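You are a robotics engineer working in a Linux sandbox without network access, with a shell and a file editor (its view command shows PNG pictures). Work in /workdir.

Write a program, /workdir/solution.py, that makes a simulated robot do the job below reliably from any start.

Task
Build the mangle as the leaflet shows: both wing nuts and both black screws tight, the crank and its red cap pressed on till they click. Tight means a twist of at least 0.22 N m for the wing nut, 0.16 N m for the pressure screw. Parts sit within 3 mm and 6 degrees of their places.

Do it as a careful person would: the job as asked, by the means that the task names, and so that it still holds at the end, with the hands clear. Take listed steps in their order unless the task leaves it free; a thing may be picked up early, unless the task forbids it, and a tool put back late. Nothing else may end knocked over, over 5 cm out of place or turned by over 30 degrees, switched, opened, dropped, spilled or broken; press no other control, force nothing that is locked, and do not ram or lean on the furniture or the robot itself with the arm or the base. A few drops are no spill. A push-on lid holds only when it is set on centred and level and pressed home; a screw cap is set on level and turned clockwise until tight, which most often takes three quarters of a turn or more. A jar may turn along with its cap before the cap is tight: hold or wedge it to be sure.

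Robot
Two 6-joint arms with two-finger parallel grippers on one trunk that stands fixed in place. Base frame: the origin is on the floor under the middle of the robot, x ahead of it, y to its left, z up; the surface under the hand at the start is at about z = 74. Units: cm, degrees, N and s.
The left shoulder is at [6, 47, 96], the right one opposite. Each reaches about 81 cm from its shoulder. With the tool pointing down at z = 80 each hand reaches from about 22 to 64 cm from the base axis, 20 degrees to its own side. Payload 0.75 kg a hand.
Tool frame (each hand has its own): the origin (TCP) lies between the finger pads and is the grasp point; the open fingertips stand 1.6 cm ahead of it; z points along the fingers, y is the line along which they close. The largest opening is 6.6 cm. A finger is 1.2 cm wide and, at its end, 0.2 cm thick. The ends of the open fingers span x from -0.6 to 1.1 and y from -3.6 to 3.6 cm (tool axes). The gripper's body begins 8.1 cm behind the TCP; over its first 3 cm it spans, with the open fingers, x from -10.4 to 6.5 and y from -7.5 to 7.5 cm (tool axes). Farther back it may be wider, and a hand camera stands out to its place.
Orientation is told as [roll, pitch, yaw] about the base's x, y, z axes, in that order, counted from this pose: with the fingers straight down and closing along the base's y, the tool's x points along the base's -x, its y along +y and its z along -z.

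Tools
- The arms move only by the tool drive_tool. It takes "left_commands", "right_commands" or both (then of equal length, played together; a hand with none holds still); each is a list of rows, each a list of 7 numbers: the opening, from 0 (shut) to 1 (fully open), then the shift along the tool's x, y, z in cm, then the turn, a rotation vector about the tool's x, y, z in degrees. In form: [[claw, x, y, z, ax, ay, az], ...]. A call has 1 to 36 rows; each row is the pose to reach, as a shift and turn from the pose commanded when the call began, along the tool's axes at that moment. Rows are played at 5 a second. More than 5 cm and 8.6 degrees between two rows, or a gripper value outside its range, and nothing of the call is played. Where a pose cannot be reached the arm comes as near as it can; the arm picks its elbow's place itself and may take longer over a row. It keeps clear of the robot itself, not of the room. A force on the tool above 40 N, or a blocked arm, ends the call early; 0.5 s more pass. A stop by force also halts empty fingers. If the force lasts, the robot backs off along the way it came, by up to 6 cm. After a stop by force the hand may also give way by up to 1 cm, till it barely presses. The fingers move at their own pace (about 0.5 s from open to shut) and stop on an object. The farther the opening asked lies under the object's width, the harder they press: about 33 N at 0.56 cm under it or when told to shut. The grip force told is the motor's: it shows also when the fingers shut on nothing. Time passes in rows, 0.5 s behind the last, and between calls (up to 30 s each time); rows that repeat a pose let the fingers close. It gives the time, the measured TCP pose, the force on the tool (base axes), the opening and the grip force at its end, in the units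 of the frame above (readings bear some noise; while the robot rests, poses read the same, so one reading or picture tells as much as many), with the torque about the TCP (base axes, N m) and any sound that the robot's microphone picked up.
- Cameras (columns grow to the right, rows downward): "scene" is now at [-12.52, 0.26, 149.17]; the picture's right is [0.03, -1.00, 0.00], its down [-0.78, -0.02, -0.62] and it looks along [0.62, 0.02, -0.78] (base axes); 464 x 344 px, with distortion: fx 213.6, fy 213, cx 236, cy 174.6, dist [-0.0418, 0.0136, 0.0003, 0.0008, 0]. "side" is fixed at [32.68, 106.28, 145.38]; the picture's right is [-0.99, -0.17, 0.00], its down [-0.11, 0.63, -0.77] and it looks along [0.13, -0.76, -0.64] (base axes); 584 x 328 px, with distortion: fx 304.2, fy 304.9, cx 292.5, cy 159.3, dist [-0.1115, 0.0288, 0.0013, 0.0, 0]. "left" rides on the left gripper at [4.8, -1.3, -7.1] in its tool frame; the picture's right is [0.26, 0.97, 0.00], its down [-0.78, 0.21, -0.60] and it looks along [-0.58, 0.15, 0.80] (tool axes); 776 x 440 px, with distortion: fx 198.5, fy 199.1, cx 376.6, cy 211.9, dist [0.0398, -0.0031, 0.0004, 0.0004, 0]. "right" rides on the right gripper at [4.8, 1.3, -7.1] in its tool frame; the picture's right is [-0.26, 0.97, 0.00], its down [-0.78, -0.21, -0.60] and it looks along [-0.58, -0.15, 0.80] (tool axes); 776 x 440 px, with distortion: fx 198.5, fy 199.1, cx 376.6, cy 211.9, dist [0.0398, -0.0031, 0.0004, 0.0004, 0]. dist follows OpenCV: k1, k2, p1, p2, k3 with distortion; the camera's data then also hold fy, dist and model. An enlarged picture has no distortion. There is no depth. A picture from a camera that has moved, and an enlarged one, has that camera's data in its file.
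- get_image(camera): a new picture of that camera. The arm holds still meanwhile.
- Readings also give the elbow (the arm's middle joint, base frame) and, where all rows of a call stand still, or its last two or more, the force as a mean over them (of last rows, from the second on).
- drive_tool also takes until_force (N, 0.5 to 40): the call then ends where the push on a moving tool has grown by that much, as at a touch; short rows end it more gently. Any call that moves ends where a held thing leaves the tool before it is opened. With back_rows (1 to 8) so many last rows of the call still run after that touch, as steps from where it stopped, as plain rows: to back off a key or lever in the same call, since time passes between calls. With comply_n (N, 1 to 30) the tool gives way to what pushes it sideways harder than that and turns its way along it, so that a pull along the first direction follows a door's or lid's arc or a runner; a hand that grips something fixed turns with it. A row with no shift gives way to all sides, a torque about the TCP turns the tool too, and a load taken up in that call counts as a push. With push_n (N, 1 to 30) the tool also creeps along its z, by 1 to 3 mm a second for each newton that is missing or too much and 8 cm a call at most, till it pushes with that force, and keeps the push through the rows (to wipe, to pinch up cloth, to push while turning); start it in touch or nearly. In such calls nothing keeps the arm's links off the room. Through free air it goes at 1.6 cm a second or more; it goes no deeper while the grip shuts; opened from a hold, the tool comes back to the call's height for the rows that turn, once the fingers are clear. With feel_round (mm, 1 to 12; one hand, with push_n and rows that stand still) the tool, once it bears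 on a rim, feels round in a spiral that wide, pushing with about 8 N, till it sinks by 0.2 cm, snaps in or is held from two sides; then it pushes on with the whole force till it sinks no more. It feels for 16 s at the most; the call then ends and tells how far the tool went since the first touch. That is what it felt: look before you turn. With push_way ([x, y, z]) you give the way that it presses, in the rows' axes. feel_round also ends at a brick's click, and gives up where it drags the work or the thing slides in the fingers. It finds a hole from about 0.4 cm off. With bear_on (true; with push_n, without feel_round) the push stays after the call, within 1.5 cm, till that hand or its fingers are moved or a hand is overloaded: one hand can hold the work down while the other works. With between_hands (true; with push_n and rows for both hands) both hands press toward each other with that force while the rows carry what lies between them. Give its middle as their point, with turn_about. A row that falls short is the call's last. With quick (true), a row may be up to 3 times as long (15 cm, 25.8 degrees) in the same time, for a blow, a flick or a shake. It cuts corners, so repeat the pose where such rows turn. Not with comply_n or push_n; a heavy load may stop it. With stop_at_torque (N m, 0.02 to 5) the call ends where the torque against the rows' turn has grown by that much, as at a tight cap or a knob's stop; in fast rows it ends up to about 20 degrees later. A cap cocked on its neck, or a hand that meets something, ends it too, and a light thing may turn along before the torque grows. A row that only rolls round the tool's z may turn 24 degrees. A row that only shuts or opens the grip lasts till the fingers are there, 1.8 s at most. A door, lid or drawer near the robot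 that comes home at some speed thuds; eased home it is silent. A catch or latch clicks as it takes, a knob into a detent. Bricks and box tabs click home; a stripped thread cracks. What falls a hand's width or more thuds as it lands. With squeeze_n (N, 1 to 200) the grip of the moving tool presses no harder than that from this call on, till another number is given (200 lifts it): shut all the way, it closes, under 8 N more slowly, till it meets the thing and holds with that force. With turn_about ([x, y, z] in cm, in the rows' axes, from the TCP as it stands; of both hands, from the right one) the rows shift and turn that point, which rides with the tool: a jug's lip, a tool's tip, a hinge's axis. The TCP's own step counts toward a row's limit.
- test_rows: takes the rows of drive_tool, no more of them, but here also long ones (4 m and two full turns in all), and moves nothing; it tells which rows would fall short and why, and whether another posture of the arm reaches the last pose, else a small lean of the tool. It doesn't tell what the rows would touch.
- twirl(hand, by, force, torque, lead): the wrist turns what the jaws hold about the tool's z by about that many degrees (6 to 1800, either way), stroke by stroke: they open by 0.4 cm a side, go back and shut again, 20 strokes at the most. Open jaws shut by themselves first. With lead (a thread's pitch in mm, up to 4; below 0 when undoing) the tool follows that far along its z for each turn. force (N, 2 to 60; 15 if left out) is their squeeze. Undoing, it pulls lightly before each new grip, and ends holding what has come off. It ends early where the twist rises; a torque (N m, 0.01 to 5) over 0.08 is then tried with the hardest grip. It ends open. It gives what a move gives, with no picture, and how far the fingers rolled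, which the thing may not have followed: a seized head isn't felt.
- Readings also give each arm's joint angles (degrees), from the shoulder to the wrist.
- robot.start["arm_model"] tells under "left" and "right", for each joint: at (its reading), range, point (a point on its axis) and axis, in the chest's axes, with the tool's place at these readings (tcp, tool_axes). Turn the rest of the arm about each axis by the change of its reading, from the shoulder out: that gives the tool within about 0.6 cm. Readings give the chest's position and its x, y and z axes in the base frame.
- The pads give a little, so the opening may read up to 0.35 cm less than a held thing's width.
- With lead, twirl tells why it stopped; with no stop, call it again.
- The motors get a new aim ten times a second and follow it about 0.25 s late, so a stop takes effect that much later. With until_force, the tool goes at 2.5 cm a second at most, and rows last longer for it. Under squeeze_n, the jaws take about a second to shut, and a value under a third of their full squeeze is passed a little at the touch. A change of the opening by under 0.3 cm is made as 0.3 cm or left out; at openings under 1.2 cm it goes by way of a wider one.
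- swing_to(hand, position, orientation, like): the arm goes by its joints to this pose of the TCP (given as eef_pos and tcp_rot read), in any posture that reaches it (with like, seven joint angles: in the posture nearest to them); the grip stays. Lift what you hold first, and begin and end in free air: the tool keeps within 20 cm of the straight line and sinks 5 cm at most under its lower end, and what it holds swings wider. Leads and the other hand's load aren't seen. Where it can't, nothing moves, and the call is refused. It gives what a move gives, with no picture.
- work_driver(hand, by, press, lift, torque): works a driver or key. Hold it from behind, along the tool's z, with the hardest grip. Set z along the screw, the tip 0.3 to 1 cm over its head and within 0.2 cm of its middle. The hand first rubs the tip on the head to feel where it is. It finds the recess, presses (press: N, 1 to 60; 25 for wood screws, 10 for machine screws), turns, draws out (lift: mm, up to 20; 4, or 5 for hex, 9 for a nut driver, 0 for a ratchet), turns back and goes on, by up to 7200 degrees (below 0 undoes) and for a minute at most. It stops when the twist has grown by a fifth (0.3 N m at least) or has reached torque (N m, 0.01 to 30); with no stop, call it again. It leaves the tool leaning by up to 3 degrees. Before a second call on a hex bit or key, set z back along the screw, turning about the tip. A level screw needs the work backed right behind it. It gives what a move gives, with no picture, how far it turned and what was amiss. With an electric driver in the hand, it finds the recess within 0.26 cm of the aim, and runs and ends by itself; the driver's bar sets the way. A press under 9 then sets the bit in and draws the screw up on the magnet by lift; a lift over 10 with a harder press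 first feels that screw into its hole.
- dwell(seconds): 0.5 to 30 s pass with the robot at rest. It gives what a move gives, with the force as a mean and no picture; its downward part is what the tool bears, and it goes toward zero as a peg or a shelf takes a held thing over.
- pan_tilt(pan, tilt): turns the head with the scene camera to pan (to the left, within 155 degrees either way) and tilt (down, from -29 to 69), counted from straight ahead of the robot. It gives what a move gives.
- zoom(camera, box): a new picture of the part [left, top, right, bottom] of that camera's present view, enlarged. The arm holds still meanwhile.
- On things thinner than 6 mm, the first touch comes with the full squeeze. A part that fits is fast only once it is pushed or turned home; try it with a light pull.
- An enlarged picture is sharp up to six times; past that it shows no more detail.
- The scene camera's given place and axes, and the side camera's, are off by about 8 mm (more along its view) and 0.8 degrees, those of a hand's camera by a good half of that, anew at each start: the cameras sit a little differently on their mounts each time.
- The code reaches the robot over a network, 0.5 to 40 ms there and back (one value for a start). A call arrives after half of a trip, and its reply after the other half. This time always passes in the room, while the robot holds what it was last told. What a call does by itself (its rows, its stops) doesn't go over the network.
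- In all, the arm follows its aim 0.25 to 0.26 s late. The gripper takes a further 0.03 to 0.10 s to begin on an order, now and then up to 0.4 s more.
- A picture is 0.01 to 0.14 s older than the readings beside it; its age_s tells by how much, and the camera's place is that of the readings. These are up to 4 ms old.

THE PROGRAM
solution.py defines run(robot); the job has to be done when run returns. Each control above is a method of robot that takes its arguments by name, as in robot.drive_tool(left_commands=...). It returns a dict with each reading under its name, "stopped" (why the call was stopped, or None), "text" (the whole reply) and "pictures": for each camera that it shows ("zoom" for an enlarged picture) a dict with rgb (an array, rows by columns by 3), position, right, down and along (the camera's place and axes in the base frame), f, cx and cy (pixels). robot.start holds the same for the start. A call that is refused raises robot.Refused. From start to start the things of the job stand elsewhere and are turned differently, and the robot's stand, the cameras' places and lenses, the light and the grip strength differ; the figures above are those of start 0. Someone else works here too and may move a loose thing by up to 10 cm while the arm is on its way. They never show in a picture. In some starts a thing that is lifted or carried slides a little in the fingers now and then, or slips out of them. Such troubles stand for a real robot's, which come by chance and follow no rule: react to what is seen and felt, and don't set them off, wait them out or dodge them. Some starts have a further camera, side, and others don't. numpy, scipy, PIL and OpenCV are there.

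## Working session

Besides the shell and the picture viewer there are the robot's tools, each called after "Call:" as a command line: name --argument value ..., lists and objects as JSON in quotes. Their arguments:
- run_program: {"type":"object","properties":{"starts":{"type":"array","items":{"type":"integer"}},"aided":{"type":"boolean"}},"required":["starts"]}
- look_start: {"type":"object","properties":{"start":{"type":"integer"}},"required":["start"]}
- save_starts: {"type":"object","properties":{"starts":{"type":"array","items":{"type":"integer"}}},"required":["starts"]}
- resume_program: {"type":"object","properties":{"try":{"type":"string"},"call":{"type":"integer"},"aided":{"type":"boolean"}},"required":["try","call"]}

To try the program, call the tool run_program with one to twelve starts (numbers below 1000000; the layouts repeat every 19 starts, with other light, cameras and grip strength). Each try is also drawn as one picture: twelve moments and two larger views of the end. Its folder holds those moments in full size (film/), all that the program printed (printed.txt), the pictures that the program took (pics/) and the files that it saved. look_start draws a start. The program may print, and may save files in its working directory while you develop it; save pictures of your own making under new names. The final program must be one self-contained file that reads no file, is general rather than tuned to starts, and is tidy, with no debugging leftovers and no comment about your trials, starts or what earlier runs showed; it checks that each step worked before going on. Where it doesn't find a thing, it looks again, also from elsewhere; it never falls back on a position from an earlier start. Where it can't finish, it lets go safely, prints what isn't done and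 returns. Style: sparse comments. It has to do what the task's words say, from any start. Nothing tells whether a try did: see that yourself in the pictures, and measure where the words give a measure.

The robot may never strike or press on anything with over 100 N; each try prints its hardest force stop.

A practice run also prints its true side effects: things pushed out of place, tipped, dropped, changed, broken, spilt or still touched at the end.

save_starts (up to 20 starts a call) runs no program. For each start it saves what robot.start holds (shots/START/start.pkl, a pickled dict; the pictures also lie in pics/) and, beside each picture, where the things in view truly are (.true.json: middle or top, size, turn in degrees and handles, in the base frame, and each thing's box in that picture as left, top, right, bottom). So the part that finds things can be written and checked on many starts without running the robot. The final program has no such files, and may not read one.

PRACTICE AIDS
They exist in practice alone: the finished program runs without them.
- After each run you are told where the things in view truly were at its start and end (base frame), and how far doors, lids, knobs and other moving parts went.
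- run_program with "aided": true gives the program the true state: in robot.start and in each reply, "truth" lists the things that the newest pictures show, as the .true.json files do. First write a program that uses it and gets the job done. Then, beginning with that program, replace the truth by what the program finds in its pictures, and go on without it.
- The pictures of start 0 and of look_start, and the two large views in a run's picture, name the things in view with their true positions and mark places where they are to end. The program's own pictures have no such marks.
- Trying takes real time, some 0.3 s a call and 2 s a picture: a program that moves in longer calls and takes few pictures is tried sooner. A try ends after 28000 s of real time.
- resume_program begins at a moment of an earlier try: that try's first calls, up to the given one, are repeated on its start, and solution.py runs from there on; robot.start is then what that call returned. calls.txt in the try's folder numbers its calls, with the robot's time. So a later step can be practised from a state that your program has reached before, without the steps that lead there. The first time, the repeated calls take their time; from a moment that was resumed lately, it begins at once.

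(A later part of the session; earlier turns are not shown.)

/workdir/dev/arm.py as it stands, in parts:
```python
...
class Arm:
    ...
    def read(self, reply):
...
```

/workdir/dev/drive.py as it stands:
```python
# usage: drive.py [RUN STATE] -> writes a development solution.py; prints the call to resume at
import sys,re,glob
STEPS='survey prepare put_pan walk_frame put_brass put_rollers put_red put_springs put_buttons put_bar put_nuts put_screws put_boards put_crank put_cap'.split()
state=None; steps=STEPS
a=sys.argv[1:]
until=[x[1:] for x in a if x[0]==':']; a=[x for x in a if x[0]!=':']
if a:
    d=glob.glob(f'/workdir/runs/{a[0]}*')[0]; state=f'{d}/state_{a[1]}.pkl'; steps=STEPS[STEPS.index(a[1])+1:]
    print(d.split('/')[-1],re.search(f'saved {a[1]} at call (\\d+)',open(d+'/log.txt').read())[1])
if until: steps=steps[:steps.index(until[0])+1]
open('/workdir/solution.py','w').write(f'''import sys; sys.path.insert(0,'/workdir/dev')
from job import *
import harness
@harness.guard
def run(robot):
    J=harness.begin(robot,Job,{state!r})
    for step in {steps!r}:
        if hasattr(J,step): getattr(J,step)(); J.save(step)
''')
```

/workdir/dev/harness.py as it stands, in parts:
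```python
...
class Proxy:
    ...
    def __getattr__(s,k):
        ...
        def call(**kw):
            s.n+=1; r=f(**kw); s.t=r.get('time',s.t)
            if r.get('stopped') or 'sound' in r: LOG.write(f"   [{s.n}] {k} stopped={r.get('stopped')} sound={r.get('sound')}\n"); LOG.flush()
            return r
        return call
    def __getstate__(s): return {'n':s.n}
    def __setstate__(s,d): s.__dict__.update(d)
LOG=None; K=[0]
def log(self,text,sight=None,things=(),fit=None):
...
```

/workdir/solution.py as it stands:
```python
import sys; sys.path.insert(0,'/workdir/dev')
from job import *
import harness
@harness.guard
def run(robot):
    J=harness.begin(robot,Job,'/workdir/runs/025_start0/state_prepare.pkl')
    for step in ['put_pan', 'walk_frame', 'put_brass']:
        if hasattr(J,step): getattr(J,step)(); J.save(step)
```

```bash
cd /workdir/dev; cat world.py; ./lg 028 "saved put_pan" | head -70
```

```text
from shapes import *

# ---------------------------------------------------------------- what is where

TABLE = 74.0
SLOP = np.diag([0.05, 0.05, 0.05, 0.1, 0.1, 0.1]) ** 2
LARGE = [['frame'], ['top bar'], ['blue roller'], ['pan'], ['drive roller']]
SMALL = [['board'], ['block'], ['crank'], ['red bearing'], ['cap'], ['brass bearing'], ['button'], ['spring', 'wing nut']]


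class Trouble(Exception):
    pass


class Lost(Exception):
    """A thing has left the hand, or is not where it was."""


class Mark:
    """A place on the table where a thing has lain still."""

    def __init__(self, T):
        self.T = T


class Thing:
    """A thing lies at a mark, sits at a place in another thing, or is in a hand."""

    def __init__(self, name, T):
        self.name, self.kind = name, KINDS[name]
        self.shape = self.kind.shape
        self.lay(T)

    def lay(self, T):
        self.mark, self.host, self.seat = Mark(T), None, None

    def attach(self, host, seat):
        self.mark, self.host, self.seat = None, host, seat

    @property
    def T(self):
        return self.mark.T if self.host is None else self.host.T @ self.seat

    def within(self, other):
        return self is other or isinstance(self.host, Thing) and self.host.within(other)

    def carried_by(self, arm):
        return self.host is arm is not None or isinstance(self.host, Thing) and self.host.carried_by(arm)


class Head:
    """The scene camera, with the error of its mount."""
    sigmas = np.array([0.8, 0.8, 1.2, 0.8, 0.8, 0.8])

    def __init__(self):
        self.errors, self.doubt = np.zeros(6), np.diag(self.sigmas ** 2)

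    def forward(self, told):
        return told @ twist(self.errors)

    def rates(self, told):
        return np.eye(6)


class Sight:
    """A picture, the rig that bore the camera, and the camera's pose on that rig."""

    def __init__(self, view, rig, q, lens, screens=()):
        self.view, self.rig, self.q, self.lens, self.screens = view, rig, q, lens, list(screens)

    @property
    def camera(self):
        return self.rig.forward(self.q) @ self.lens


def levelled(T, height):
    return flat(T[0, 3], T[1, 3], height, yaw_of(T))


def grounded(T, eye, height):
    """A pose moved along the line of sight to a height, and levelled."""
    return levelled(pose(eye + (T[:3, 3] - eye) * (height - eye[2]) / (T[2, 3] - eye[2]), T[:3, :3]), height)


def stitch(whole, tiles, scale=8.0, low=(16, -58), high=(94, 104)):
    """Joins pictures taken from one point into one that looks straight down."""
    eye = whole.told[:3, 3]
    w, h = round((high[1] - low[1]) * scale), round((high[0] - low[0]) * scale)
    v, u = np.mgrid[:h, :w].reshape(2, -1)
    points = np.c_[high[0] - v / scale, high[1] - u / scale, np.full(w * h, TABLE)]
    total, weights, base = np.zeros((h, w, 3), np.float32), np.full((h, w, 1), 1e-9, np.float32), None
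    for view in [whole] + tiles:
        uv = view.project(apply(inv(view.told), points)).reshape(h, w, 2).astype(np.float32)
        image = cv2.remap(view.rgb, uv, None, cv2.INTER_CUBIC).astype(np.float32)
        edge = np.minimum(uv, np.float32((view.w - 1, view.h - 1)) - uv).min(2)
        weight = ramp(edge, 2, 30)[..., None] ** 2
        if base is None:
            base, weight = image, weight * 1e-3
        else:
            fair = (edge > 8) & (base.min(2) > 70) & (np.maximum(base, image).max(2) < 240)
            if fair.sum() > 500:
                image *= np.median(base[fair] / (image[fair] + 0.5), axis=0)
        total += weight * image
        weights += weight
    return dict(rgb=np.clip(total / weights, 0, 255).astype(np.uint8), f=scale * (eye[2] - TABLE), position=eye,
                cx=(high[1] - eye[1]) * scale + 0.5, cy=(high[0] - eye[0]) * scale + 0.5, right=-EY, down=-EX, along=-EZ)


def table_tint(view, camera):
    """The table's colour in a picture, or None if little of the table is in it."""
    uv = np.mgrid[0:view.w:4, 0:view.h:4].reshape(2, -1).T
    d = view.rays(uv) @ camera[:3, :3].T
    p = camera[:3, 3] + d * ((TABLE - camera[2, 3]) / d[:, 2:])
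    uv = uv[(d[:, 2] < 0) & (p[:, 0] > 27) & (p[:, 0] < 62) & (p[:, 1] > -30) & (p[:, 1] < 70)]
    chroma, light = view.chroma[uv[:, 1], uv[:, 0]], view.light[uv[:, 1], uv[:, 0]]
    return np.median(chroma[light > np.median(light)], axis=0) if len(uv) > 300 else None


class World:
    def __init__(self):
        self.things, self.sightings = [], []
        self.head = Head()
        self.top, self.hidden, self.backdrop = None, np.array([[0, 0, 99.0]]), np.zeros((0, 3))

    def all(self, name):
        return [t for t in self.things if t.name == name]

    @property
    def frame(self):
        return self.all('frame')[0]

    def parts_of(self, thing):
        return [t for t in self.things if t.within(thing)]

    def screens(self, sight, skip=()):
        """All that may stand between a camera and a thing, in the camera's frame."""
        back = inv(sight.camera)
        return sight.screens + [(t.shape, back @ t.T) for t in self.things if t not in skip]

    def outline_table(self, sight):
        """The table's edges are the first long straight lines outward from its middle."""
        view = sight.view
        edges = np.minimum(tinted_norm(cv2.morphologyEx(view.smooth, cv2.MORPH_GRADIENT, np.ones((5, 5)))), 30)

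        def lines(out, distances, along, slope):
            out, side = rot((0, 0, slope)) @ out, rot((0, 0, slope + 90)) @ out
            p = distances[:, None, None] * out + along[:, None] * side + TABLE * EZ
            uv = view.project(apply(inv(sight.camera), p.reshape(-1, 3))).reshape(len(distances), -1, 2)
            return np.percentile(cv2.remap(edges, uv.astype(np.float32), None, cv2.INTER_LINEAR, borderValue=30), 15, axis=1)

        sides = ((-EX, np.arange(-33, -17, 0.2), np.arange(-65, 30.0)), (EY, np.arange(62, 106, 0.2), np.arange(-68, -30.0)),
                 (-EY, np.arange(25, 60, 0.2), np.arange(30, 68.0)))
        slope = max(np.arange(-4, 4.1, 0.25), key=lambda slope: lines(*sides[0], slope).sum())
        self.top = np.array([(1, 0, -84)] + [(*(rot((0, 0, slope)) @ out)[:2], -distances[found.argmax() if found.any() else -1] - 0.2)
                                            for out, distances, along in sides
                                            for found in [lines(out, distances, along, slope) > 9]])

    def cloud(self, skip=(), arm=None):
        """Points on all things, but for some and for what an arm carries."""
        return np.vstack([apply(t.T, t.kind.cloud) for t in self.things if t not in skip and not t.carried_by(arm)]
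                         + [self.backdrop])

    def inland(self, points):
        """How far points lie inside the table's edge, and outside the stretch that the leaflet hides."""
        points = np.atleast_2d(points)[:, :2]
        inside, outside = ((points @ planes[:, :2].T + planes[:, 2]).max(1) for planes in (self.top, self.hidden))
        return np.minimum(-inside, outside)

    def outline_leaflet(self, sight):
        """What stands pale and unknown behind the frame is the leaflet."""
        plan = Plan(sight.view, sight.camera, (52, 22), np.array([40, 82]), TABLE, 2, self.screens(sight))
        pale = (plan.like('table') < 0.5) & (plan.like('cream') + plan.like('white') > 0.7)
        points = np.argwhere(cv2.morphologyEx(pale.astype(np.uint8), cv2.MORPH_OPEN, np.ones((3, 3))))[:, ::-1]
        points = points / plan.scale + plan.corner
        local = apply(inv(self.frame.T), np.c_[points, np.zeros(len(points))])
        points = points[(local[:, 1] > 9) & (np.abs(points[:, 1] - self.frame.T[1, 3] * points[:, 0] / self.frame.T[0, 3]) < 32)]
        if len(points) > 100:
            hull = ConvexHull(points)
            self.hidden = hull.equations - (0, 0, 1.0)
            columns = np.round(points[:, 1] / 1.5)
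            self.backdrop = np.array([(points[columns == c, 0].min() + 0.5, 1.5 * c, TABLE + z)
                                      for c in np.unique(columns) for z in np.arange(0, 32, 1.5)])

    def leeway(self, sight, X, shift_sigma, yaw_sigma):
        """What is known beforehand of a thing that lies on the table at X in the camera's frame."""
        A = carry(inv(sight.lens @ X))
        J = sight.rig.rates(sight.q)
        up = carry(pose(R=(sight.camera @ X)[:3, :3].T))
        loose = up @ np.diag([shift_sigma, shift_sigma, 0.06, 0.2, 0.2, yaw_sigma]) ** 2 @ up.T
        return np.linalg.inv(A @ (J @ sight.rig.doubt @ J.T + SLOP) @ A.T + loose)

    def polish(self, sight, kind, T, others, spread_cm=0.6):
        """Fits the edges of a thing that lies near T."""
        X = inv(sight.camera) @ T
        prior = self.leeway(sight, X, spread_cm, 6 if kind.period else 0.5)
        reach = int(np.clip(spread_cm * sight.view.f[0] / apply(X, kind.shape.middle)[2], 4, 24))
        return refine(sight.view, kind.shape, X, prior, others, (reach, max(3, reach // 2), 3))

    def track(self, sight, thing, prior, radius, skip=()):
        """Fits a thing that is thought to be within radius (cm) of where it is believed to be."""
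        X, view, others = inv(sight.camera) @ thing.T, sight.view, self.screens(sight, [thing, *skip])
        pixels = radius * view.f[0] / max(np.linalg.norm(apply(X, thing.shape.middle)), 5)
        starts = [X] + ([T for _, T in slide(view, thing.shape, X, pixels, others, 3)] if pixels > 7 else [])
        reach = int(np.clip(pixels / 2, 6, 20))
        fits = [refine(view, thing.shape, T, prior, others, (reach, reach // 2 + 1, 3), X) for T in starts]
        return max(fits, key=lambda f: f.score * min(f.count, 0.7 * fits[0].count + 1))

    def find(self, sight, kind, middle, half, skip=(), yaws=None, rests=None):
        """The likeliest thing of a kind in a stretch of table: its score and its fit."""
        others, camera = self.screens(sight, skip), sight.camera
        shape, half = kind.shape, np.broadcast_to(half, 2).astype(float)
        found = []
        for rest in [shift(0, 0, kind.rest)] if rests is None else rests:
            upright = rest[2, 2] > 0.99
            period = kind.period if upright else 360
            step = 30 if kind.size < 2.5 else 15 if kind.size < 6 else 8
            angles = np.arange(0, max(period, 1), step) if yaws is None or not period else yaws
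            centre = apply(rest, shape.middle)
            plan = Plan(sight.view, camera, middle, half + 1.5 * kind.size + 3, TABLE + centre[2],
                        8 if kind.size < 6 else 3, others)
            mass = cv2.GaussianBlur(plan.like(kind.colour) * plan.known, (0, 0), 0.4 * kind.size * plan.scale)
            cells = np.ceil(half / 7).astype(int)
            for cell in np.ndindex(*cells):
                at = middle[:2] + half * ((2 * np.array(cell) + 1) / cells - 1)
                reach = (half / cells).max()
                a, b = (np.maximum((at + k * reach - plan.corner) * plan.scale, 0).astype(int) for k in (-1, 1))
                if mass[a[1]:b[1] + 1, a[0]:b[0] + 1].max() < 0.1:
                    continue
                poses = [flat(*at, TABLE, yaw) @ shift(-centre[0], -centre[1], 0) @ rest for yaw in angles]
                tries = sorted((plan.match(shape, T, reach) for T in poses), key=lambda m: -m[0])
                found += [(*m, plan, step if period else 0) for m in tries[:3] if self.inland(m[1][:3, 3])[0] > 0]
        best = (0.0, None)
        for _, T, plan, step in sorted(found, key=lambda m: -m[0])[:5]:
            poses = [pose(T[:3, 3], rot((0, 0, a * step)) @ T[:3, :3]) for a in ((-0.33, 0, 0.33) if step else (0,))]
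            fill, T = max((plan.match(shape, P, 0.3 * kind.size + 0.5) for P in poses), key=lambda m: m[0])
            fit = self.polish(sight, kind, T, others, 0.3 + 0.03 * kind.size)
            fit.fill = fill
            score = math.sqrt(max(fill, 0) * fit.score)
            if score > best[0]:
                best = (score, fit)
        return best

    def note(self, sight, thing, fit):
        """Records a sighting of a thing on the table, and betters the calibration with all sightings."""
        X = sight.lens @ fit.T
        A = carry(inv(X))
        ray = np.r_[inv(fit.T)[:3, 3], 0, 0, 0] * (0.002 + 0.015 / thing.kind.size)
        cover = np.linalg.inv(fit.info / 6 + np.eye(6) * 1e-3) + A @ SLOP @ A.T + np.outer(ray, ray)
        self.sightings.append((sight.rig, sight.q, X, A, np.linalg.inv(cover), thing.mark))

    def sighted(self, mark):
        return any(s[5] is mark for s in self.sightings)

    def calibrate(self, rounds=2):
        rigs, marks = ({id(s[k]): s[k] for s in self.sightings} for k in (0, 5))
        sizes = [len(r.sigmas) for r in rigs.values()] + [3] * len(marks)
        where = {key: np.arange(a, a + n) for key, a, n in zip([*rigs, *marks], np.cumsum([0] + sizes), sizes)}
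        for _ in range(rounds):
            H, g = np.eye(sum(sizes)) * 1e-3, np.zeros(sum(sizes))
            for key, rig in rigs.items():
                H[where[key], where[key]] += 1 / rig.sigmas ** 2
                g[where[key]] -= rig.errors / rig.sigmas ** 2
            for rig, q, X, A, W, mark in self.sightings:
                r = untwist(inv(mark.T) @ rig.forward(q) @ X)
                across = carry(pose(R=mark.T[:3, :3].T))[:, [0, 1, 5]]
                J, i = np.c_[A @ rig.rates(q), -across], np.r_[where[id(rig)], where[id(mark)]]
                JW = J.T @ W / math.sqrt(1 + r @ W @ r / 16)
                H[np.ix_(i, i)] += JW @ J
                g[i] -= JW @ r
            doubt = np.linalg.inv(H)
            x = doubt @ g
            for key, rig in rigs.items():
                rig.errors, rig.doubt = rig.errors + x[where[key]], doubt[np.ix_(where[key], where[key])]
            for key, mark in marks.items():
                dx, dy, yaw = x[where[key]]
                mark.T = pose(mark.T[:3, 3] + (dx, dy, 0), rot((0, 0, yaw)) @ mark.T[:3, :3])

    def take_stock(self, sight, groups=LARGE + SMALL, middle=np.array([48.0, 22.0]), half=(26, 72)):
        """Finds the things that are not yet known."""
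        for group in groups:
            while True:
                names = [n for n in group if len(self.all(n)) < KINDS[n].count]
                tries = [(*self.find(sight, KINDS[n], middle, half), n) for n in names if n != 'drive roller']
                for blue in self.all('blue roller') if names == ['drive roller'] else []:
                    yaws = yaw_of(blue.T) + np.array([0, 180])
                    tries = [(*self.find(sight, KINDS[names[0]], apply(blue.T, (0, k * 7.5, 0)), 2, yaws=yaws), names[0])
                             for k in (1, -1)]
                score, fit, name = max(tries, key=lambda t: t[0], default=(0, None, None))
                if score < 0.3:
                    break
                self.add(sight, name, fit).score = (score, fit.fill, fit.score)

    def add(self, sight, name, fit):
        T = grounded(sight.camera @ fit.T, sight.camera[:3, 3], TABLE + KINDS[name].rest)
        if name == 'frame' and T[0, 1] < 0:
            T, fit.T, fit.info = T @ turn(0, 0, 180), fit.T @ turn(0, 0, 180), carry(turn(0, 0, 180)) @ fit.info @ carry(turn(0, 0, 180))
        thing = Thing(name, T)
        self.things.append(thing)
        self.note(sight, thing, fit)
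        if name == 'block':
            for k in (1, -1):
                self.things.append(Thing('screw', T))
                self.things[-1].attach(thing, shift(k * SCREW_X, 0, SCREW_REST))
        if name == 'drive roller' and self.all('blue roller'):
            self.things.append(Thing('rack', levelled(pose((T + self.all('blue roller')[0].T)[:3, 3] / 2, T[:3, :3]), TABLE)))
        return thing
[84 141s] === saved put_pan at call 84
[84 141s] shift red bearing by left to [31. 69.] 180 lean 0
[86 145s] spot red bearing 0.74 <9>
[91 150s] take red bearing left miss [-0.01 0.06 -0.02 -0.18 0.19 -0.11] opening 2.26 settle [0.26, 0.06]
[94 159s] holds red bearing 0.61 [-0.03 0. 0.02 -0.05 0.2 -0.27] [-0.02 0. 0. -0. -0. -0.17] <10>
[98 164s] walk [54.96 18.27 -75.81] reach -9.4 goal [42. 20.27 -100. ] 3.4
[101 175s] locate 0.55 n 938 fix [0.06 0.09 -0.07 0.14 -0.06 0.06] <11>
[103 178s] tow grip 1.4 to [48.4 16.56 -93.47]
[104 180s] towed [-2.17 2.35 0.21 0.69 0.42 2.32] f [15.1 -3.8 0.3] 1.4
[105 180s] towed [-2.65 0.95 0.35 0.75 0.96 4.51] f [17. 0.2 -1.6] 1.46
[107 182s] relaxed [-2.68 0.94 0.34 0.64 1.03 4.48] f [0.3 1.6 0.2] 1.46
[110 184s] locate 0.56 n 660 fix [-0.02 -0.07 0.02 -0.07 0.03 0.04] <12>
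[110 184s] frame [51.48 18.53 -93.97] off the guess [0.28 1.73 -3.24]
[110 184s] walk [51.48 18.53 -93.97] reach -4.9 goal [42. 20.27 -100. ] 3.4
[112 188s] locate 0.54 n 1198 fix [-0.05 -0.02 -0.07 -0.06 -0.42 0.03] <13>
[115 191s] tow grip 1.38 to [48.4 22.34 -91.68]
[116 193s] towed [2.85 -0.04 0.95 1.24 -1.2 -3.08] f [14.4 -17.6 -13. ] 1.46
[117 194s] towed [2.08 -0.99 1.24 1.69 -1.27 -5.23] f [11. -23.1 -11.5] 1.5
[119 195s] relaxed [1.69 -0.92 1.29 1.49 -1.47 -4.54] f [-0.4 -1.2 -1. ] 1.44
[122 198s] locate 0.56 n 1023 fix [0.01 -0.02 0.01 -0.08 -0.15 0.05] <14>
[122 198s] frame [48.99 21.02 -93.74] off the guess [0.29 0.92 -1.69]
[122 198s] walk [48.99 21.02 -93.74] reach -1.6 goal [42. 20.27 -100. ] 3.4
[124 202s] locate 0.51 n 936 fix [0.03 0.02 -0.06 -0. -0.08 0.07] <15>
[126 204s] tow grip 1.4 to [43.14 17.89 -102.02]
[127 206s] towed [-4.4 2.89 0.3 0.7 0.78 5.45] f [19.8 -1.4 -6.9] 1.44
[128 207s] towed [-4.45 2.77 0.3 0.69 0.78 5.74] f [19.9 -0.6 -7.3] 1.44
[130 208s] relaxed [-4.06 3.92 -0.32 -0.85 0.13 2.58] f [-21.9 8.8 11.2] 1.4
[133 212s] locate 0.56 n 710 fix [0.01 -0.02 0.03 -0.02 -0.08 -0.07] <16>
[133 212s] frame [47.91 21.09 -99.39] off the guess [0.51 0.74 -4.18]
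[133 212s] walk [47.91 21.09 -99.39] reach -0.5 goal [42. 20.27 -100. ] 3.4
[135 214s] locate 0.53 n 831 fix [0.03 -0.02 -0.04 -0.03 -0.1 -0.02] <17>
 [136] drive_tool stopped=stopped in row 3 (left hand): the force on the tool passed its limit at 48 N (the readings are from after the stop); the commanded pose is now t
 [137] drive_tool stopped=stopped in row 3 (left hand): the force on the tool passed its limit at 42 N (the readings are from after the stop); the commanded pose is now t
 [138] drive_tool stopped=stopped in row 3 (left hand): the force on the tool passed its limit at 54 N (the readings are from after the stop); the commanded pose is now t
[139 220s] tow grip 0.0 to [43.85 19.01 -104.34]
[142 222s] locate 0.52 n 950 fix [-0. -0.03 -0.04 -0.23 -0.09 0.15] <18>
[142 222s] frame [47.9 21.08 -99.28] off the guess [-0.01 -0.01 0.12]
[142 222s] walk [47.9 21.08 -99.28] reach -0.5 goal [42. 20.08 -100. ] 3.3
[145 226s] locate 0.54 n 803 fix [0.01 -0.03 -0.05 -0.06 -0.08 0.13] <19>
[147 228s] tow grip 1.4 to [43.85 19.01 -104.19]
[148 230s] towed [-3.42 1.79 0.09 0.48 1.33 3.91] f [17.5 -3.7 -11.2] 1.44
[149 231s] towed [-3.41 1.77 0.09 0.48 1.33 3.9 ] f [18. -4.7 -10.4] 1.44
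[151 232s] relaxed [-2.92 2.98 -0.46 -0.51 0.35 0.28] f [-20.1 5.2 9.5] 1.4
[154 236s] locate 0.53 n 735 fix [0.01 0.01 0.03 -0.02 -0.07 -0.15] <20>
[154 236s] frame [46.91 21.3 -103.72] off the guess [0.39 0.06 -3.61]
[154 236s] walk [46.91 21.3 -103.72] reach 0.2 goal [42. 20.08 -100. ] 3.3
[156 239s] locate 0.50 n 890 fix [0.02 -0.03 -0.03 -0.07 -0.07 -0.01] <21>
 [157] drive_tool stopped=stopped in row 3 (left hand): the force on the tool passed its limit at 54 N (the readings are from after the stop); the commanded pose is now t
[160 243s] tow grip 0.0 to [43.32 17.81 -103.32]
[163 245s] locate failed 0.24 n 797 <22>
 harness.py", line 57, in run
 File "solution.py", line 8, in run
 walk.py", line 209, in walk_frame
 walk.py", line 182, in tow
 hands.py", line 183, in locate
world.Lost: <world.Thing object at 0x7f6eadfa5e80>
```

```bash
cd /workdir/dev; cat shapes.py; sed -n 1,160p geo.py | grep -n "^def \|^class \|^[A-Z_]* *[=,]"
```

```text
from vis import *

# ---------------------------------------------------------------- the hand and the parts (cm)

TIP = 1.6
PAD_X = 0.3


def finger_shapes():
    wedge = np.array([(0.874, 0, TIP), (-0.146, 0, TIP), (1.746, 0.427, -3), (-1.744, 0.427, -3),
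                      (0.874, 0.065, TIP), (-0.146, 0.065, TIP), (1.773, 2.129, -3), (-1.744, 2.129, -3)])
    root = np.array([(x, y, z) for x, z in ((1.75, -3), (-1.75, -3), (1.9, -4), (1.9, -9), (-1.9, -9), (-2.3, -5.3))
                     for y in (0.5, 2.13 if z == -3 else 2.6)])
    hump = np.array([(1.92 + 0.9 * math.cos(a), y, -5.15 + 0.9 * math.sin(a)) for a in np.arange(10) * np.pi / 5
                     for y in (0.6, 2.6)])
    return [[s * (1, k, 1) for s in (wedge, root, hump)] for k in (1, -1)]


FINGERS = [Shape([], plain=s) for s in finger_shapes()]


BODY = Shape([], plain=[
    np.vstack([box(-1.9, 1.9, -7.7, 7.7, -10.1, -7.7), box(-2.5, 2.2, -7.7, 7.7, -10.1, -9.5), box(-3.4, 3, -2, 2, -10.1, -9.5)]),
    box(-3.5, 2.6, -2.6, 2.6, -14, -9.5), box(-3.5, 3.5, -3.5, 3.5, -23, -14),
    slab(-2.2, 2.2, [(-10.4, -9.6), (-11.45, -12.1), (-8.1, -13.8), (-3.3, -13.8), (-3.3, -10.2)])[:, [1, 0, 2]],
    slab(-2.1, 2.1, [(1.9, -8.4), (5.7, -7.3), (6.65, -8.5), (5.15, -9.7), (1.9, -9.4)])[:, [1, 0, 2]]])


def fingers(T, opening):
    return [(f, T @ shift(0, k * opening / 2, 0)) for f, k in zip(FINGERS, (1, -1))]


def find_mount(view, told, opening):
    """The tool's true pose in the hand camera's frame, from the outline of the fingertips."""
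    solids = [s[0] + (0, k * opening / 2, 0) for s, k in zip(finger_shapes(), (1, -1))]
    tips = Shape(solids, step=0.12, only=lambda p: p[:, 2] > -2.6)
    prior = spread(0.4, 0.4, 0.5, 0.3, 0.3, 0.3)
    fits = [refine(view, tips, T, prior, reaches=(20, 10, 5, 3), anchor=told)
            for _, T in slide(view, tips, told, 0.11 * view.f[0], keep=3)]
    return max(fits, key=lambda f: f.score)


WALL_X, STUD_Y, POST_TOP, STUD_TOP = 10.5, 3.1, 16.6, 19.6
FLOOR, SLOT_FOOT, BRACKET_TOP, BRACKET_PIN_Y, BAR = 1.6, 4.6, 7.2, 6.8, 1.15


def frame_shape():
    half = [slab(9.8, 11.2, [(0.82, SLOT_FOOT), (4.6, SLOT_FOOT), (4.6, 12.6), (1.5, 12.6), (0.82, 11.83)]),
            box(9.8, 11.2, 1.5, 4.6, 12.6, POST_TOP - 0.1),
            slab(9.8, 11.2, [(4.6, SLOT_FOOT), (8.6, 6.63), (8.6, BRACKET_TOP), (4.6, BRACKET_TOP)]),
            lathe([(BRACKET_TOP, 0.3), (8.6, 0.3), (8.75, 0.16)], WALL_X, BRACKET_PIN_Y, 12)]
    wall = mirrored(half, 1) + [slab(9.8, 11.2, [(-6.35, FLOOR), (6.35, FLOOR), (4.6, SLOT_FOOT), (-4.6, SLOT_FOOT)]),
                                box(8.62, 8.92, -5.16, 5.16, FLOOR, 2.15)]
    solids = mirrored(wall, 0) + mirrored([box(-8.92, 8.92, 5.16, 5.46, FLOOR, 2.15)], 1)
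    solids.append(np.vstack([box(-12.17, 12.17, -7.41, 7.41, 0.48, 1.48), box(-12.05, 12.05, -7.3, 7.3, 0.36, FLOOR)]))
    for k in (1, -1):
        solids.append(lathe([(POST_TOP - 0.1, 0.38), (19.48, 0.38), (19.63, 0.24)], k * WALL_X, k * STUD_Y, 12))
        solids.append(lathe([(POST_TOP - 0.1, 0.37), (17.5, 0.37), (17.65, 0.23)], k * WALL_X, -k * STUD_Y, 12))
    return Shape(solids, step=0.25, only=lambda p: p[:, 2] > 0.9, colours=['green'] * (len(solids) - 4) + ['steel'] * 4)


def cheeks():
    """A bearing: two notched flanges and the web between them."""
    r, zc = 0.66, 1.82
    arc = [(r * math.cos(a), zc - r * math.sin(a)) for a in np.radians([0, 30, 60, 90])]
    half = [slab(0.79, 1.18, [(0.98, 2.2), (1.9, 2.2), (1.9, 0), (r, 0), (r, 1.86)])]
    half += [slab(0.79, 1.18, [a, b, (b[0], 0), (a[0], 0)]) for a, b in zip(arc, arc[1:])]
    return mirrored(mirrored(half, 1), 0) + [box(-0.79, 0.79, -0.745, 0.745, 0.01, 1.08)]


def lying(profile, n=24):
    return lathe(profile, n=n)[:, [2, 0, 1]]


def roller_shape(colour, end):
    body = lying([(-8.5, 1.9), (-8.4, 2.0), (8.4, 2.0), (8.5, 1.9)])
    steel = [lying([(-12.4, 0.6), (end, 0.6)], 16)]
    if end > 13:
        steel += [lying([(a, r), (b, r)], 16) for a, b, r in ((-9.0, -8.5, 1.0), (8.5, 9.0, 1.0), (11.85, 12.45, 0.9))]
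    return Shape([body] + steel, step=0.15, colours=[colour] + ['steel'] * len(steel))


def pan_shape():
    def rim(x, y, r, z):
        return np.array([(sx * (x - r) + r * math.cos(a), sy * (y - r) + r * math.sin(a), z)
                         for k, (sx, sy) in enumerate(((1, 1), (-1, 1), (-1, -1), (1, -1)))
                         for a in (k + np.arange(4) / 3) * np.pi / 2])
    return Shape([np.vstack([rim(8.45, 4.95, 0.45, 0), rim(8.48, 4.98, 0.45, 1.98)])], [rim(8.23, 4.73, 0.25, 1.981)],
                 step=0.2, colours='white')


def bar_shape():
    rib = np.array([(k * x, y, z) for k in (1, -1) for y in (0.5, -0.5)
                    for x, z in ((7.8, BAR), (7.8, 1.6), (5.5, 2.22), (2.5, 2.5), (0.1, 2.58))])
    holes = [ring(k * WALL_X, j * STUD_Y, BAR + 0.001, 0.44, 12) for k in (1, -1) for j in (-1, 0, 1)]
    return Shape(mirrored([box(9.2, 11.8, -4.6, 4.6, 0, BAR)], 0) + [box(-9.2, 9.2, -1.3, 1.3, 0, BAR), rib],
                 holes, step=0.15, colours='green')


def board_shape():
    return Shape([box(-11.8, 11.8, -1.8, 2.0, 0, 1.0), box(-8.5, 8.5, 2.0, 4.0, 0, 1.0)],
                 [ring(k * WALL_X, 0, 1.001, 0.37, 12) for k in (1, -1)], step=0.15, colours='wood')


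def nut_shape():
    wing = np.array([(x, y, z) for y in (-0.17, 0.17)
                     for x, z in ((0.7, 0.23), (1.61, 0.79), (1.7, 1.95), (1.22, 1.95), (0.61, 1.17))])
    return Shape([lathe([(0, 0.81), (1.17, 0.81)])] + mirrored([wing], 0), [ring(0, 0, 1.171, 0.44)],
                 step=0.08, colours='steel')


KNOB_Z, KNOB_TOP = 4.5, 5.65


def screw_shape():
    lobe = np.array([(k * (x - d), j * y, z) for z, d in ((KNOB_Z, 0), (KNOB_TOP - 0.12, 0), (KNOB_TOP, 0.12))
                     for x, y in ((1.58, 0.12), (1.45, 0.36), (1.12, 0.65)) for k in (1, -1) for j in (1, -1)])
    return Shape([apply(turn(0, 0, 60 * k), lobe) for k in range(3)] + [lathe([(0, 0.38), (KNOB_Z, 0.38)], n=12)],
                 step=0.1, colours=['black'] * 3 + ['steel'])


def crank_shape():
    grip = lathe([(0.9, 0.64), (2.9, 1.01), (6.0, 1.01), (6.35, 0.62)], 4.6, 0, 24)
    return Shape([lathe([(0, 1.16), (1.5, 1.16)], n=24), box(0, 5.2, -0.76, 0.76, 0, 0.9), grip],
                 [ring(0, 0, 1.501, 0.61)], step=0.1, colours=['green', 'green', 'wood'])


class Kind:
    """A sort of thing: its shape, the colour to look for, the turn after which it repeats, its height at rest."""

    def __init__(self, shape, colour, period, count=1, rest=0.0):
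        self.shape, self.colour, self.period, self.count, self.rest = shape, colour, period, count, rest
        self.low, self.high = shape.vertices.min(0), shape.vertices.max(0)
        self.size = np.linalg.norm((self.high - self.low)[:2]) / 2
        grid = np.stack(np.meshgrid(*[np.linspace(a + 0.05, b - 0.05, math.ceil((b - a) / 1.1) + 1)
                                      for a, b in zip(self.low, self.high)]), -1).reshape(-1, 3)
        points = np.vstack([shape.vertices, shape.points, grid[shape.contains(grid)]])
        self.cloud = points[np.unique(np.round(points / 0.6), axis=0, return_index=True)[1]]


SCREW_X, SCREW_REST = 3.05, 1.0
KINDS = {
    'frame': Kind(frame_shape(), 'green', 180),
    'top bar': Kind(bar_shape(), 'green', 180),
    'blue roller': Kind(roller_shape('blue', 12.4), 'blue', 180, rest=2.8),
    'drive roller': Kind(roller_shape('cream', 15.3), 'cream', 360, rest=2.8),
    'rack': Kind(Shape(mirrored([box(4.6, 6.4, -6.3, 6.3, 0, 1.8)], 0) + [box(-4.6, 4.6, -0.6, 0.6, 0, 0.7)],
                       colours='wood'), 'wood', 180),
    'board': Kind(board_shape(), 'wood', 360, 2),
    'pan': Kind(pan_shape(), 'white', 180),
    'block': Kind(Shape([box(-5, 5, -2, 2, 0, 3)], step=0.15, colours='wood'), 'wood', 180),
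    'screw': Kind(screw_shape(), 'black', 60, 2, SCREW_REST),
    'crank': Kind(crank_shape(), 'green', 360),
    'red bearing': Kind(Shape([s * (1, 1, -1) + (0, 0, 2.2) for s in cheeks()]
                              + [lathe([(2.19, 0.6), (3.2, 0.6), (3.4, 0.4)])], step=0.1, colours='red'), 'red', 180, 2),
    'cap': Kind(Shape([lathe([(0, 1.05), (1.1, 1.05), (1.3, 0.98), (1.45, 0.8)], n=24)], step=0.08, colours='red',
                      creases=False), 'red', 0),
    'brass bearing': Kind(Shape(cheeks(), step=0.1, colours='brass'), 'brass', 180, 2),
    'button': Kind(Shape([lathe([(0.72, 1.1), (1.4, 1.1), (1.5, 1.0)], n=24), lathe([(0, 0.42), (0.2, 0.62), (0.72, 0.62)])],
                         step=0.08, colours='brass', creases=False), 'brass', 0, 2),
    'spring': Kind(Shape([lathe([(0, 0.85), (0.12, 0.97), (2.7, 0.97), (2.82, 0.85)], n=24)], step=0.08, colours='steel',
                         creases=False), 'steel', 0, 2),
    'wing nut': Kind(nut_shape(), 'steel', 180, 2),
}
12:DOWN = np.diag([-1.0, 1.0, -1.0])
13:EX, EY, EZ = np.eye(3)
16:def unit(v):
21:def wrap(deg, period=360.0):
25:def rot(v):
30:def rotvec(R):
34:def pose(p=(0, 0, 0), R=None):
42:def shift(x, y, z):
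46:def turn(x, y, z):
50:def flat(x, y, z, yaw):
54:def inv(T):
58:def apply(T, p):
62:def yaw_of(T):
66:def angle(a, b):
70:def gap(A, B):
74:def blend(A, B, s):
79:def swivel(a, b):
86:def read_pose(reply, side):
91:class Chain:
```

```bash
cd /workdir/runs/028_start0; ls; sed -n 120,140p calls.txt | cut -c1-260; sed -n 86,160p /workdir/dev/geo.py
```

```text
calls.txt
dbg
film
film.png
log.txt
pics
printed.txt
solution.py
state_put_pan.pkl
120 196.2 s drive_tool
121 197.5 s drive_tool
122 197.6 s get_image
123 201.8 s drive_tool
124 201.8 s get_image
125 203.3 s drive_tool
126 204.2 s drive_tool
127 205.9 s drive_tool
128 206.6 s drive_tool
129 207.6 s drive_tool
130 208.4 s drive_tool
131 210.2 s drive_tool
132 211.5 s drive_tool
133 211.5 s get_image
134 214.3 s drive_tool
135 214.3 s get_image
136 216.1 s drive_tool
137 217.5 s drive_tool
138 218.7 s drive_tool
139 219.7 s drive_tool
140 220.6 s drive_tool
def read_pose(reply, side):
    R = Rotation.from_euler('xyz', reply[side + '_tcp_rot'], degrees=True).as_matrix()
    return pose(reply[side + '_eef_pos'], R @ DOWN)


class Chain:
    """Kinematics of one arm, from the arm model in the start readings."""

    def __init__(self, start, side):
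        model = start['arm_model'][side]
        used = [0, 1, 3, 4, 5, 6]
        at = np.array(model['at'], float)[used]
        self.limits = np.array(model['range'], float)[used]
        points = np.array(model['point'], float)[used] + start['chest position']
        self.sign = float(np.sign(model['axis'][0][2]))
        self.base = points[1]
        out = rot((0, 0, self.sign * at[0])) @ EX
        upper = points[2] - points[1]
        self.upper = np.linalg.norm(upper)
        self.crook = math.degrees(math.atan2(upper @ out, upper[2])) - at[1]
        self.fore = np.linalg.norm(points[4] - points[2])
        self.hand = np.linalg.norm(np.array(model['tcp']) + start['chest position'] - points[4])
        self.mount = np.array([[0.0, 0, 1], [0, 1, 0], [-1, 0, 0]])
        self.signs = np.array([self.sign, 1, 1, self.sign, 1, self.sign])

    def frames(self, q):
        """Joint points, joint axes and the tool pose."""
        q = np.asarray(q, float) * self.signs
        R0 = rot((0, 0, q[0]))
        R1 = R0 @ rot((0, q[1] + self.crook, 0))
        elbow = self.base + R1[:, 2] * self.upper
        R2 = R0 @ rot((0, q[1] + q[2] - 90, 0))
        wrist = elbow + R2[:, 0] * self.fore
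        R3 = R2 @ rot((q[3], 0, 0))
        R4 = R3 @ rot((0, q[4], 0))
        R5 = R4 @ rot((q[5], 0, 0))
        points = np.array([self.base, self.base, elbow, wrist, wrist, wrist])
        axes = np.array([EZ, R0[:, 1], R0[:, 1], R2[:, 0], R3[:, 1], R4[:, 0]]) * self.signs[:, None]
        return points, axes, pose(wrist + R5[:, 0] * self.hand, R5 @ self.mount)

    def forward(self, q):
        return self.frames(q)[2]

    def jacobian(self, q):
        """Shift (cm) and turn (degrees) of the tool for each degree of each joint."""
        points, axes, T = self.frames(q)
        return np.vstack([np.radians(np.cross(axes, T[:3, 3] - points)).T, axes.T])

    def inverse(self, T, near=None, slack=0.0):
        """Joint angles for a tool pose, or None where it is out of reach."""
        w = T[:3, 3] - T[:3, 2] * self.hand - self.base
        d = np.linalg.norm(w)
        if d > self.upper + self.fore - slack or d < 8:
            return None
        azimuth = math.degrees(math.atan2(w[1], w[0]))
        bend = math.degrees(math.acos((d * d - self.upper ** 2 - self.fore ** 2) / (2 * self.upper * self.fore)))
        lift = math.degrees(math.acos((d * d + self.upper ** 2 - self.fore ** 2) / (2 * d * self.upper)))
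        q1 = math.degrees(math.atan2(math.hypot(w[0], w[1]), w[2])) - lift - self.crook
        q2 = bend + self.crook
        M = (rot((0, 0, azimuth)) @ rot((0, q1 + q2 - 90, 0))).T @ T[:3, :3] @ self.mount.T
        best = None
        for s in (1, -1):
            q4 = s * math.degrees(math.acos(np.clip(M[0, 0], -1, 1)))
            q3 = math.degrees(math.atan2(s * M[1, 0], -s * M[2, 0]))
            q5 = math.degrees(math.atan2(s * M[0, 1], s * M[0, 2]))
            q = np.array([azimuth, q1, q2, q3, q4, q5]) * self.signs
            if near is not None:
                q[3:] = near[3:] + wrap(q[3:] - near[3:])
                if best is None or np.abs(q - near).sum() < np.abs(best - near).sum():
                    best = q
            elif s == 1:
                best = q
        if (best < self.limits[:, 0] + 2 * slack).any() or (best > self.limits[:, 1] - 2 * slack).any():
            return None
        return best
```

```bash
cd /workdir/dev; python - <<'E'
s=open('harness.py').read()
s=s.replace("""            if r.get('stopped') or 'sound' in r: LOG.write(f"   [{s.n}] {k} stopped={r.get('stopped')} sound={r.get('sound')}\\n"); LOG.flush()
""","""            if r.get('stopped') or 'sound' in r: LOG.write(f"  [{s.n}] {k} stopped={r.get('stopped')} sound={r.get('sound')}\\n"); LOG.flush()
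            with open('texts.txt','a') as o: o.write(f"#{s.n} {k} { {a:b for a,b in kw.items() if 'commands' not in a} } keys={[a for a in r if not a.startswith(('left_','right_'))]}\\n{r.get('text')}\\n")
""")
open('harness.py','w').write(s)
E
python drive.py 028 put_pan :walk_frame
```

```text
028_start0 84
```

Call:
resume_program --try "028_start0" --call 84

```text
start 0: the program ran to its end; ended at 263 s after 95 calls; force stops 3, the hardest at 50 N; side effects: mg frame is still touched; picture: runs/029_start0/film.png
truly, at the start (base frame, cm): mangle frame middle [55.0, 18.3, 83.8], turned -76.0 degrees; drip pan middle [63.8, -14.0, 75.0], turned -63.0 degrees; drive roller middle [44.7, 38.4, 76.8], turned -92.0 degrees; pressure roller middle [43.5, 46.1, 76.8], turned -92.0 degrees; top bar middle [35.6, 16.8, 75.3], turned -96.0 degrees; brass bearing middle [32.2, 0.1, 75.1], turned -85.0 degrees; sliding bearing middle [40.4, 1.4, 75.7], turned -98.0 degrees; coil spring middle [39.9, -11.9, 75.4], turned -96.0 degrees; spring button middle [34.6, -12.5, 74.7], turned -92.0 degrees; feed board middle [62.6, 56.1, 74.5], turned 6.0 degrees; brass bearing middle [31.9, -5.5, 75.1], turned -104.0 degrees; sliding bearing middle [38.6, -5.5, 75.7], turned -114.0 degrees; coil spring middle [36.9, -17.0, 75.4], turned -90.0 degrees; spring button middle [44.0, -24.0, 74.7], turned -64.0 degrees; feed board middle [48.4, 67.7, 74.5], turned -2.0 degrees; wing nut middle [46.4, -0.5, 75.0], turned -2.0 degrees
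truly, at the end (base frame, cm): mangle frame middle [44.8, 22.3, 83.8], turned -98.0 degrees; drip pan middle [44.7, 22.3, 76.6], turned -98.0 degrees; drive roller middle [44.7, 38.4, 76.8], turned -92.0 degrees; pressure roller middle [43.5, 46.1, 76.8], turned -92.0 degrees; top bar middle [45.7, 79.4, 75.3], turned 0.0 degrees; brass bearing middle [32.2, 0.1, 75.1], turned -85.0 degrees; sliding bearing middle [31.0, 69.0, 75.7], turned 0.0 degrees; coil spring middle [39.9, -11.9, 75.4], turned -96.0 degrees; spring button middle [34.6, -12.5, 74.7], turned -92.0 degrees; feed board middle [62.6, 56.1, 74.5], turned 6.0 degrees; brass bearing middle [31.9, -5.5, 75.1], turned -104.0 degrees; sliding bearing middle [38.6, -5.5, 75.7], turned -114.0 degrees; coil spring middle [36.9, -17.0, 75.4], turned -90.0 degrees; spring button middle [44.0, -24.0, 74.7], turned -64.0 degrees; feed board middle [48.4, 67.7, 74.5], turned -2.0 degrees; wing nut middle [46.4, -0.5, 75.0], turned -2.0 degrees
e "/workdir/dev/hands.py", line 183, in locate
    raise Lost(frame)
world.Lost: <world.Thing object at 0x7fa2d7b8e270>

real 116
```

```bash
cd /workdir/runs/029_start0; awk '/^#127 /,/^#131 /' texts.txt | grep -v "^right_\|chest\|head" | cut -c1-420; grep -i -n "short\|near\|reach" texts.txt | cut -c1-300 | head -20
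```

```text
time: 205.6
left_eef_pos: [37.4, 11.4, 80.36]
left_tcp_rot: [-0.6, 45.4, 171.4]
left_ft_force: [17.5, 0.3, -0.6]
left_moment: [-0.03, 0.01, -0.38]
left_opening: 1.42
left_finger_force: 32.8
left_joint angles: [62.8, 30.6, 0.0, 113.8, -82.5, 36.1, -54.7]
left_elbow: [15.3, 28.81, 118.79]
left hand out of reach, approached as far as the arm can: row 1 (row 1: the arm would meet the robot's body; short by 1.3 cm and 0.0 degrees)
left joints allow a turn about the tool's z of: [120.0, 0.0]
time: 206.6
left_eef_pos: [37.85, 11.35, 80.22]
left_tcp_rot: [0.0, 44.6, 170.0]
left_ft_force: [-19.7, 8.8, 10.5]
left_moment: [-0.15, -0.04, -0.14]
left_opening: 1.4
left_finger_force: 32.7
left_joint angles: [61.5, 30.5, 0.0, 114.0, -84.0, 33.5, -55.4]
left_elbow: [15.69, 29.1, 118.8]
left joints allow a turn about the tool's z of: [120.0, -230.0]
time: 207.3
left_eef_pos: [38.24, 11.31, 80.0]
left_tcp_rot: [0.9, 43.8, 169.3]
left_ft_force: [-21.2, 7.9, 11.5]
left_moment: [0.17, -0.12, 0.43]
left_opening: 1.4
left_finger_force: 32.8
left_joint angles: [60.3, 30.5, 0.0, 114.0, -85.1, 31.3, -55.9]
left_elbow: [16.1, 29.29, 118.79]
left joints allow a turn about the tool's z of: [120.0, -230.0]
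time: 209.0
left_eef_pos: [38.2, 11.32, 80.0]
left_tcp_rot: [0.8, 43.8, 169.5]
left_ft_force: [-0.9, 0.7, 0.7]
left_mean force: [-0.64, 0.99, 0.29]
left_moment: [-0.03, 0.01, -0.03]
left_opening: 3.58
left_finger_force: 0.1
left_joint angles: [60.4, 30.5, 0.0, 113.9, -84.6, 31.5, -56.1]
left_elbow: [16.0, 29.29, 118.79]
left joints allow a turn about the tool's z of: [120.0, -230.0]
777:#126 drive_tool {} keys=['stopped', 'text', 'time', 'left hand out of reach, approached as far as the arm can', "left joints allow a turn about the tool's z of", 'chest position', 'chest axes', 'head pan, tilt', 'pictures']
787:left hand out of reach, approached as far as the arm can: row 6 (row 6: the arm would meet the robot's body; short by 1.0 cm and 1.0 degrees)
800:#127 drive_tool {} keys=['stopped', 'text', 'time', 'left hand out of reach, approached as far as the arm can', "left joints allow a turn about the tool's z of", 'chest position', 'chest axes', 'head pan, tilt', 'pictures']
810:left hand out of reach, approached as far as the arm can: row 1 (row 1: the arm would meet the robot's body; short by 1.3 cm and 0.0 degrees)
1465:#161 drive_tool {} keys=['stopped', 'text', 'time', 'left hand out of reach, approached as far as the arm can', "left joints allow a turn about the tool's z of", 'chest position', 'chest axes', 'head pan, tilt', 'stops so far', 'pictures']
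1475:left hand out of reach, approached as far as the arm can: row 2 (row 2: the arm would meet the robot's body; short by 1.3 cm and 0.0 degrees)
1704:#173 drive_tool {} keys=['stopped', 'text', 'time', 'left hand out of reach, approached as far as the arm can', "left joints allow a turn about the tool's z of", 'chest position', 'chest axes', 'head pan, tilt', 'stops so far', 'pictures']
1714:left hand out of reach, approached as far as the arm can: row 5 (row 5: the arm would meet the robot's body; short by 0.5 cm and 1.0 degrees)
1728:#174 drive_tool {} keys=['stopped', 'text', 'time', 'left hand out of reach, approached as far as the arm can', "left joints allow a turn about the tool's z of", 'chest position', 'chest axes', 'head pan, tilt', 'stops so far', 'pictures']
1738:left hand out of reach, approached as far as the arm can: row 1 (row 1: the arm would meet the robot's body; short by 1.2 cm and 0.0 degrees)
1798:#177 drive_tool {} keys=['stopped', 'text', 'time', 'left hand out of reach, approached as far as the arm can', "left joints allow a turn about the tool's z of", 'chest position', 'chest axes', 'head pan, tilt', 'stops so far', 'pictures']
1809:left hand out of reach, approached as far as the arm can: row 1 (row 1: the arm can't take that pose from this posture; short by 0.0 cm and 3.0 degrees)
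```

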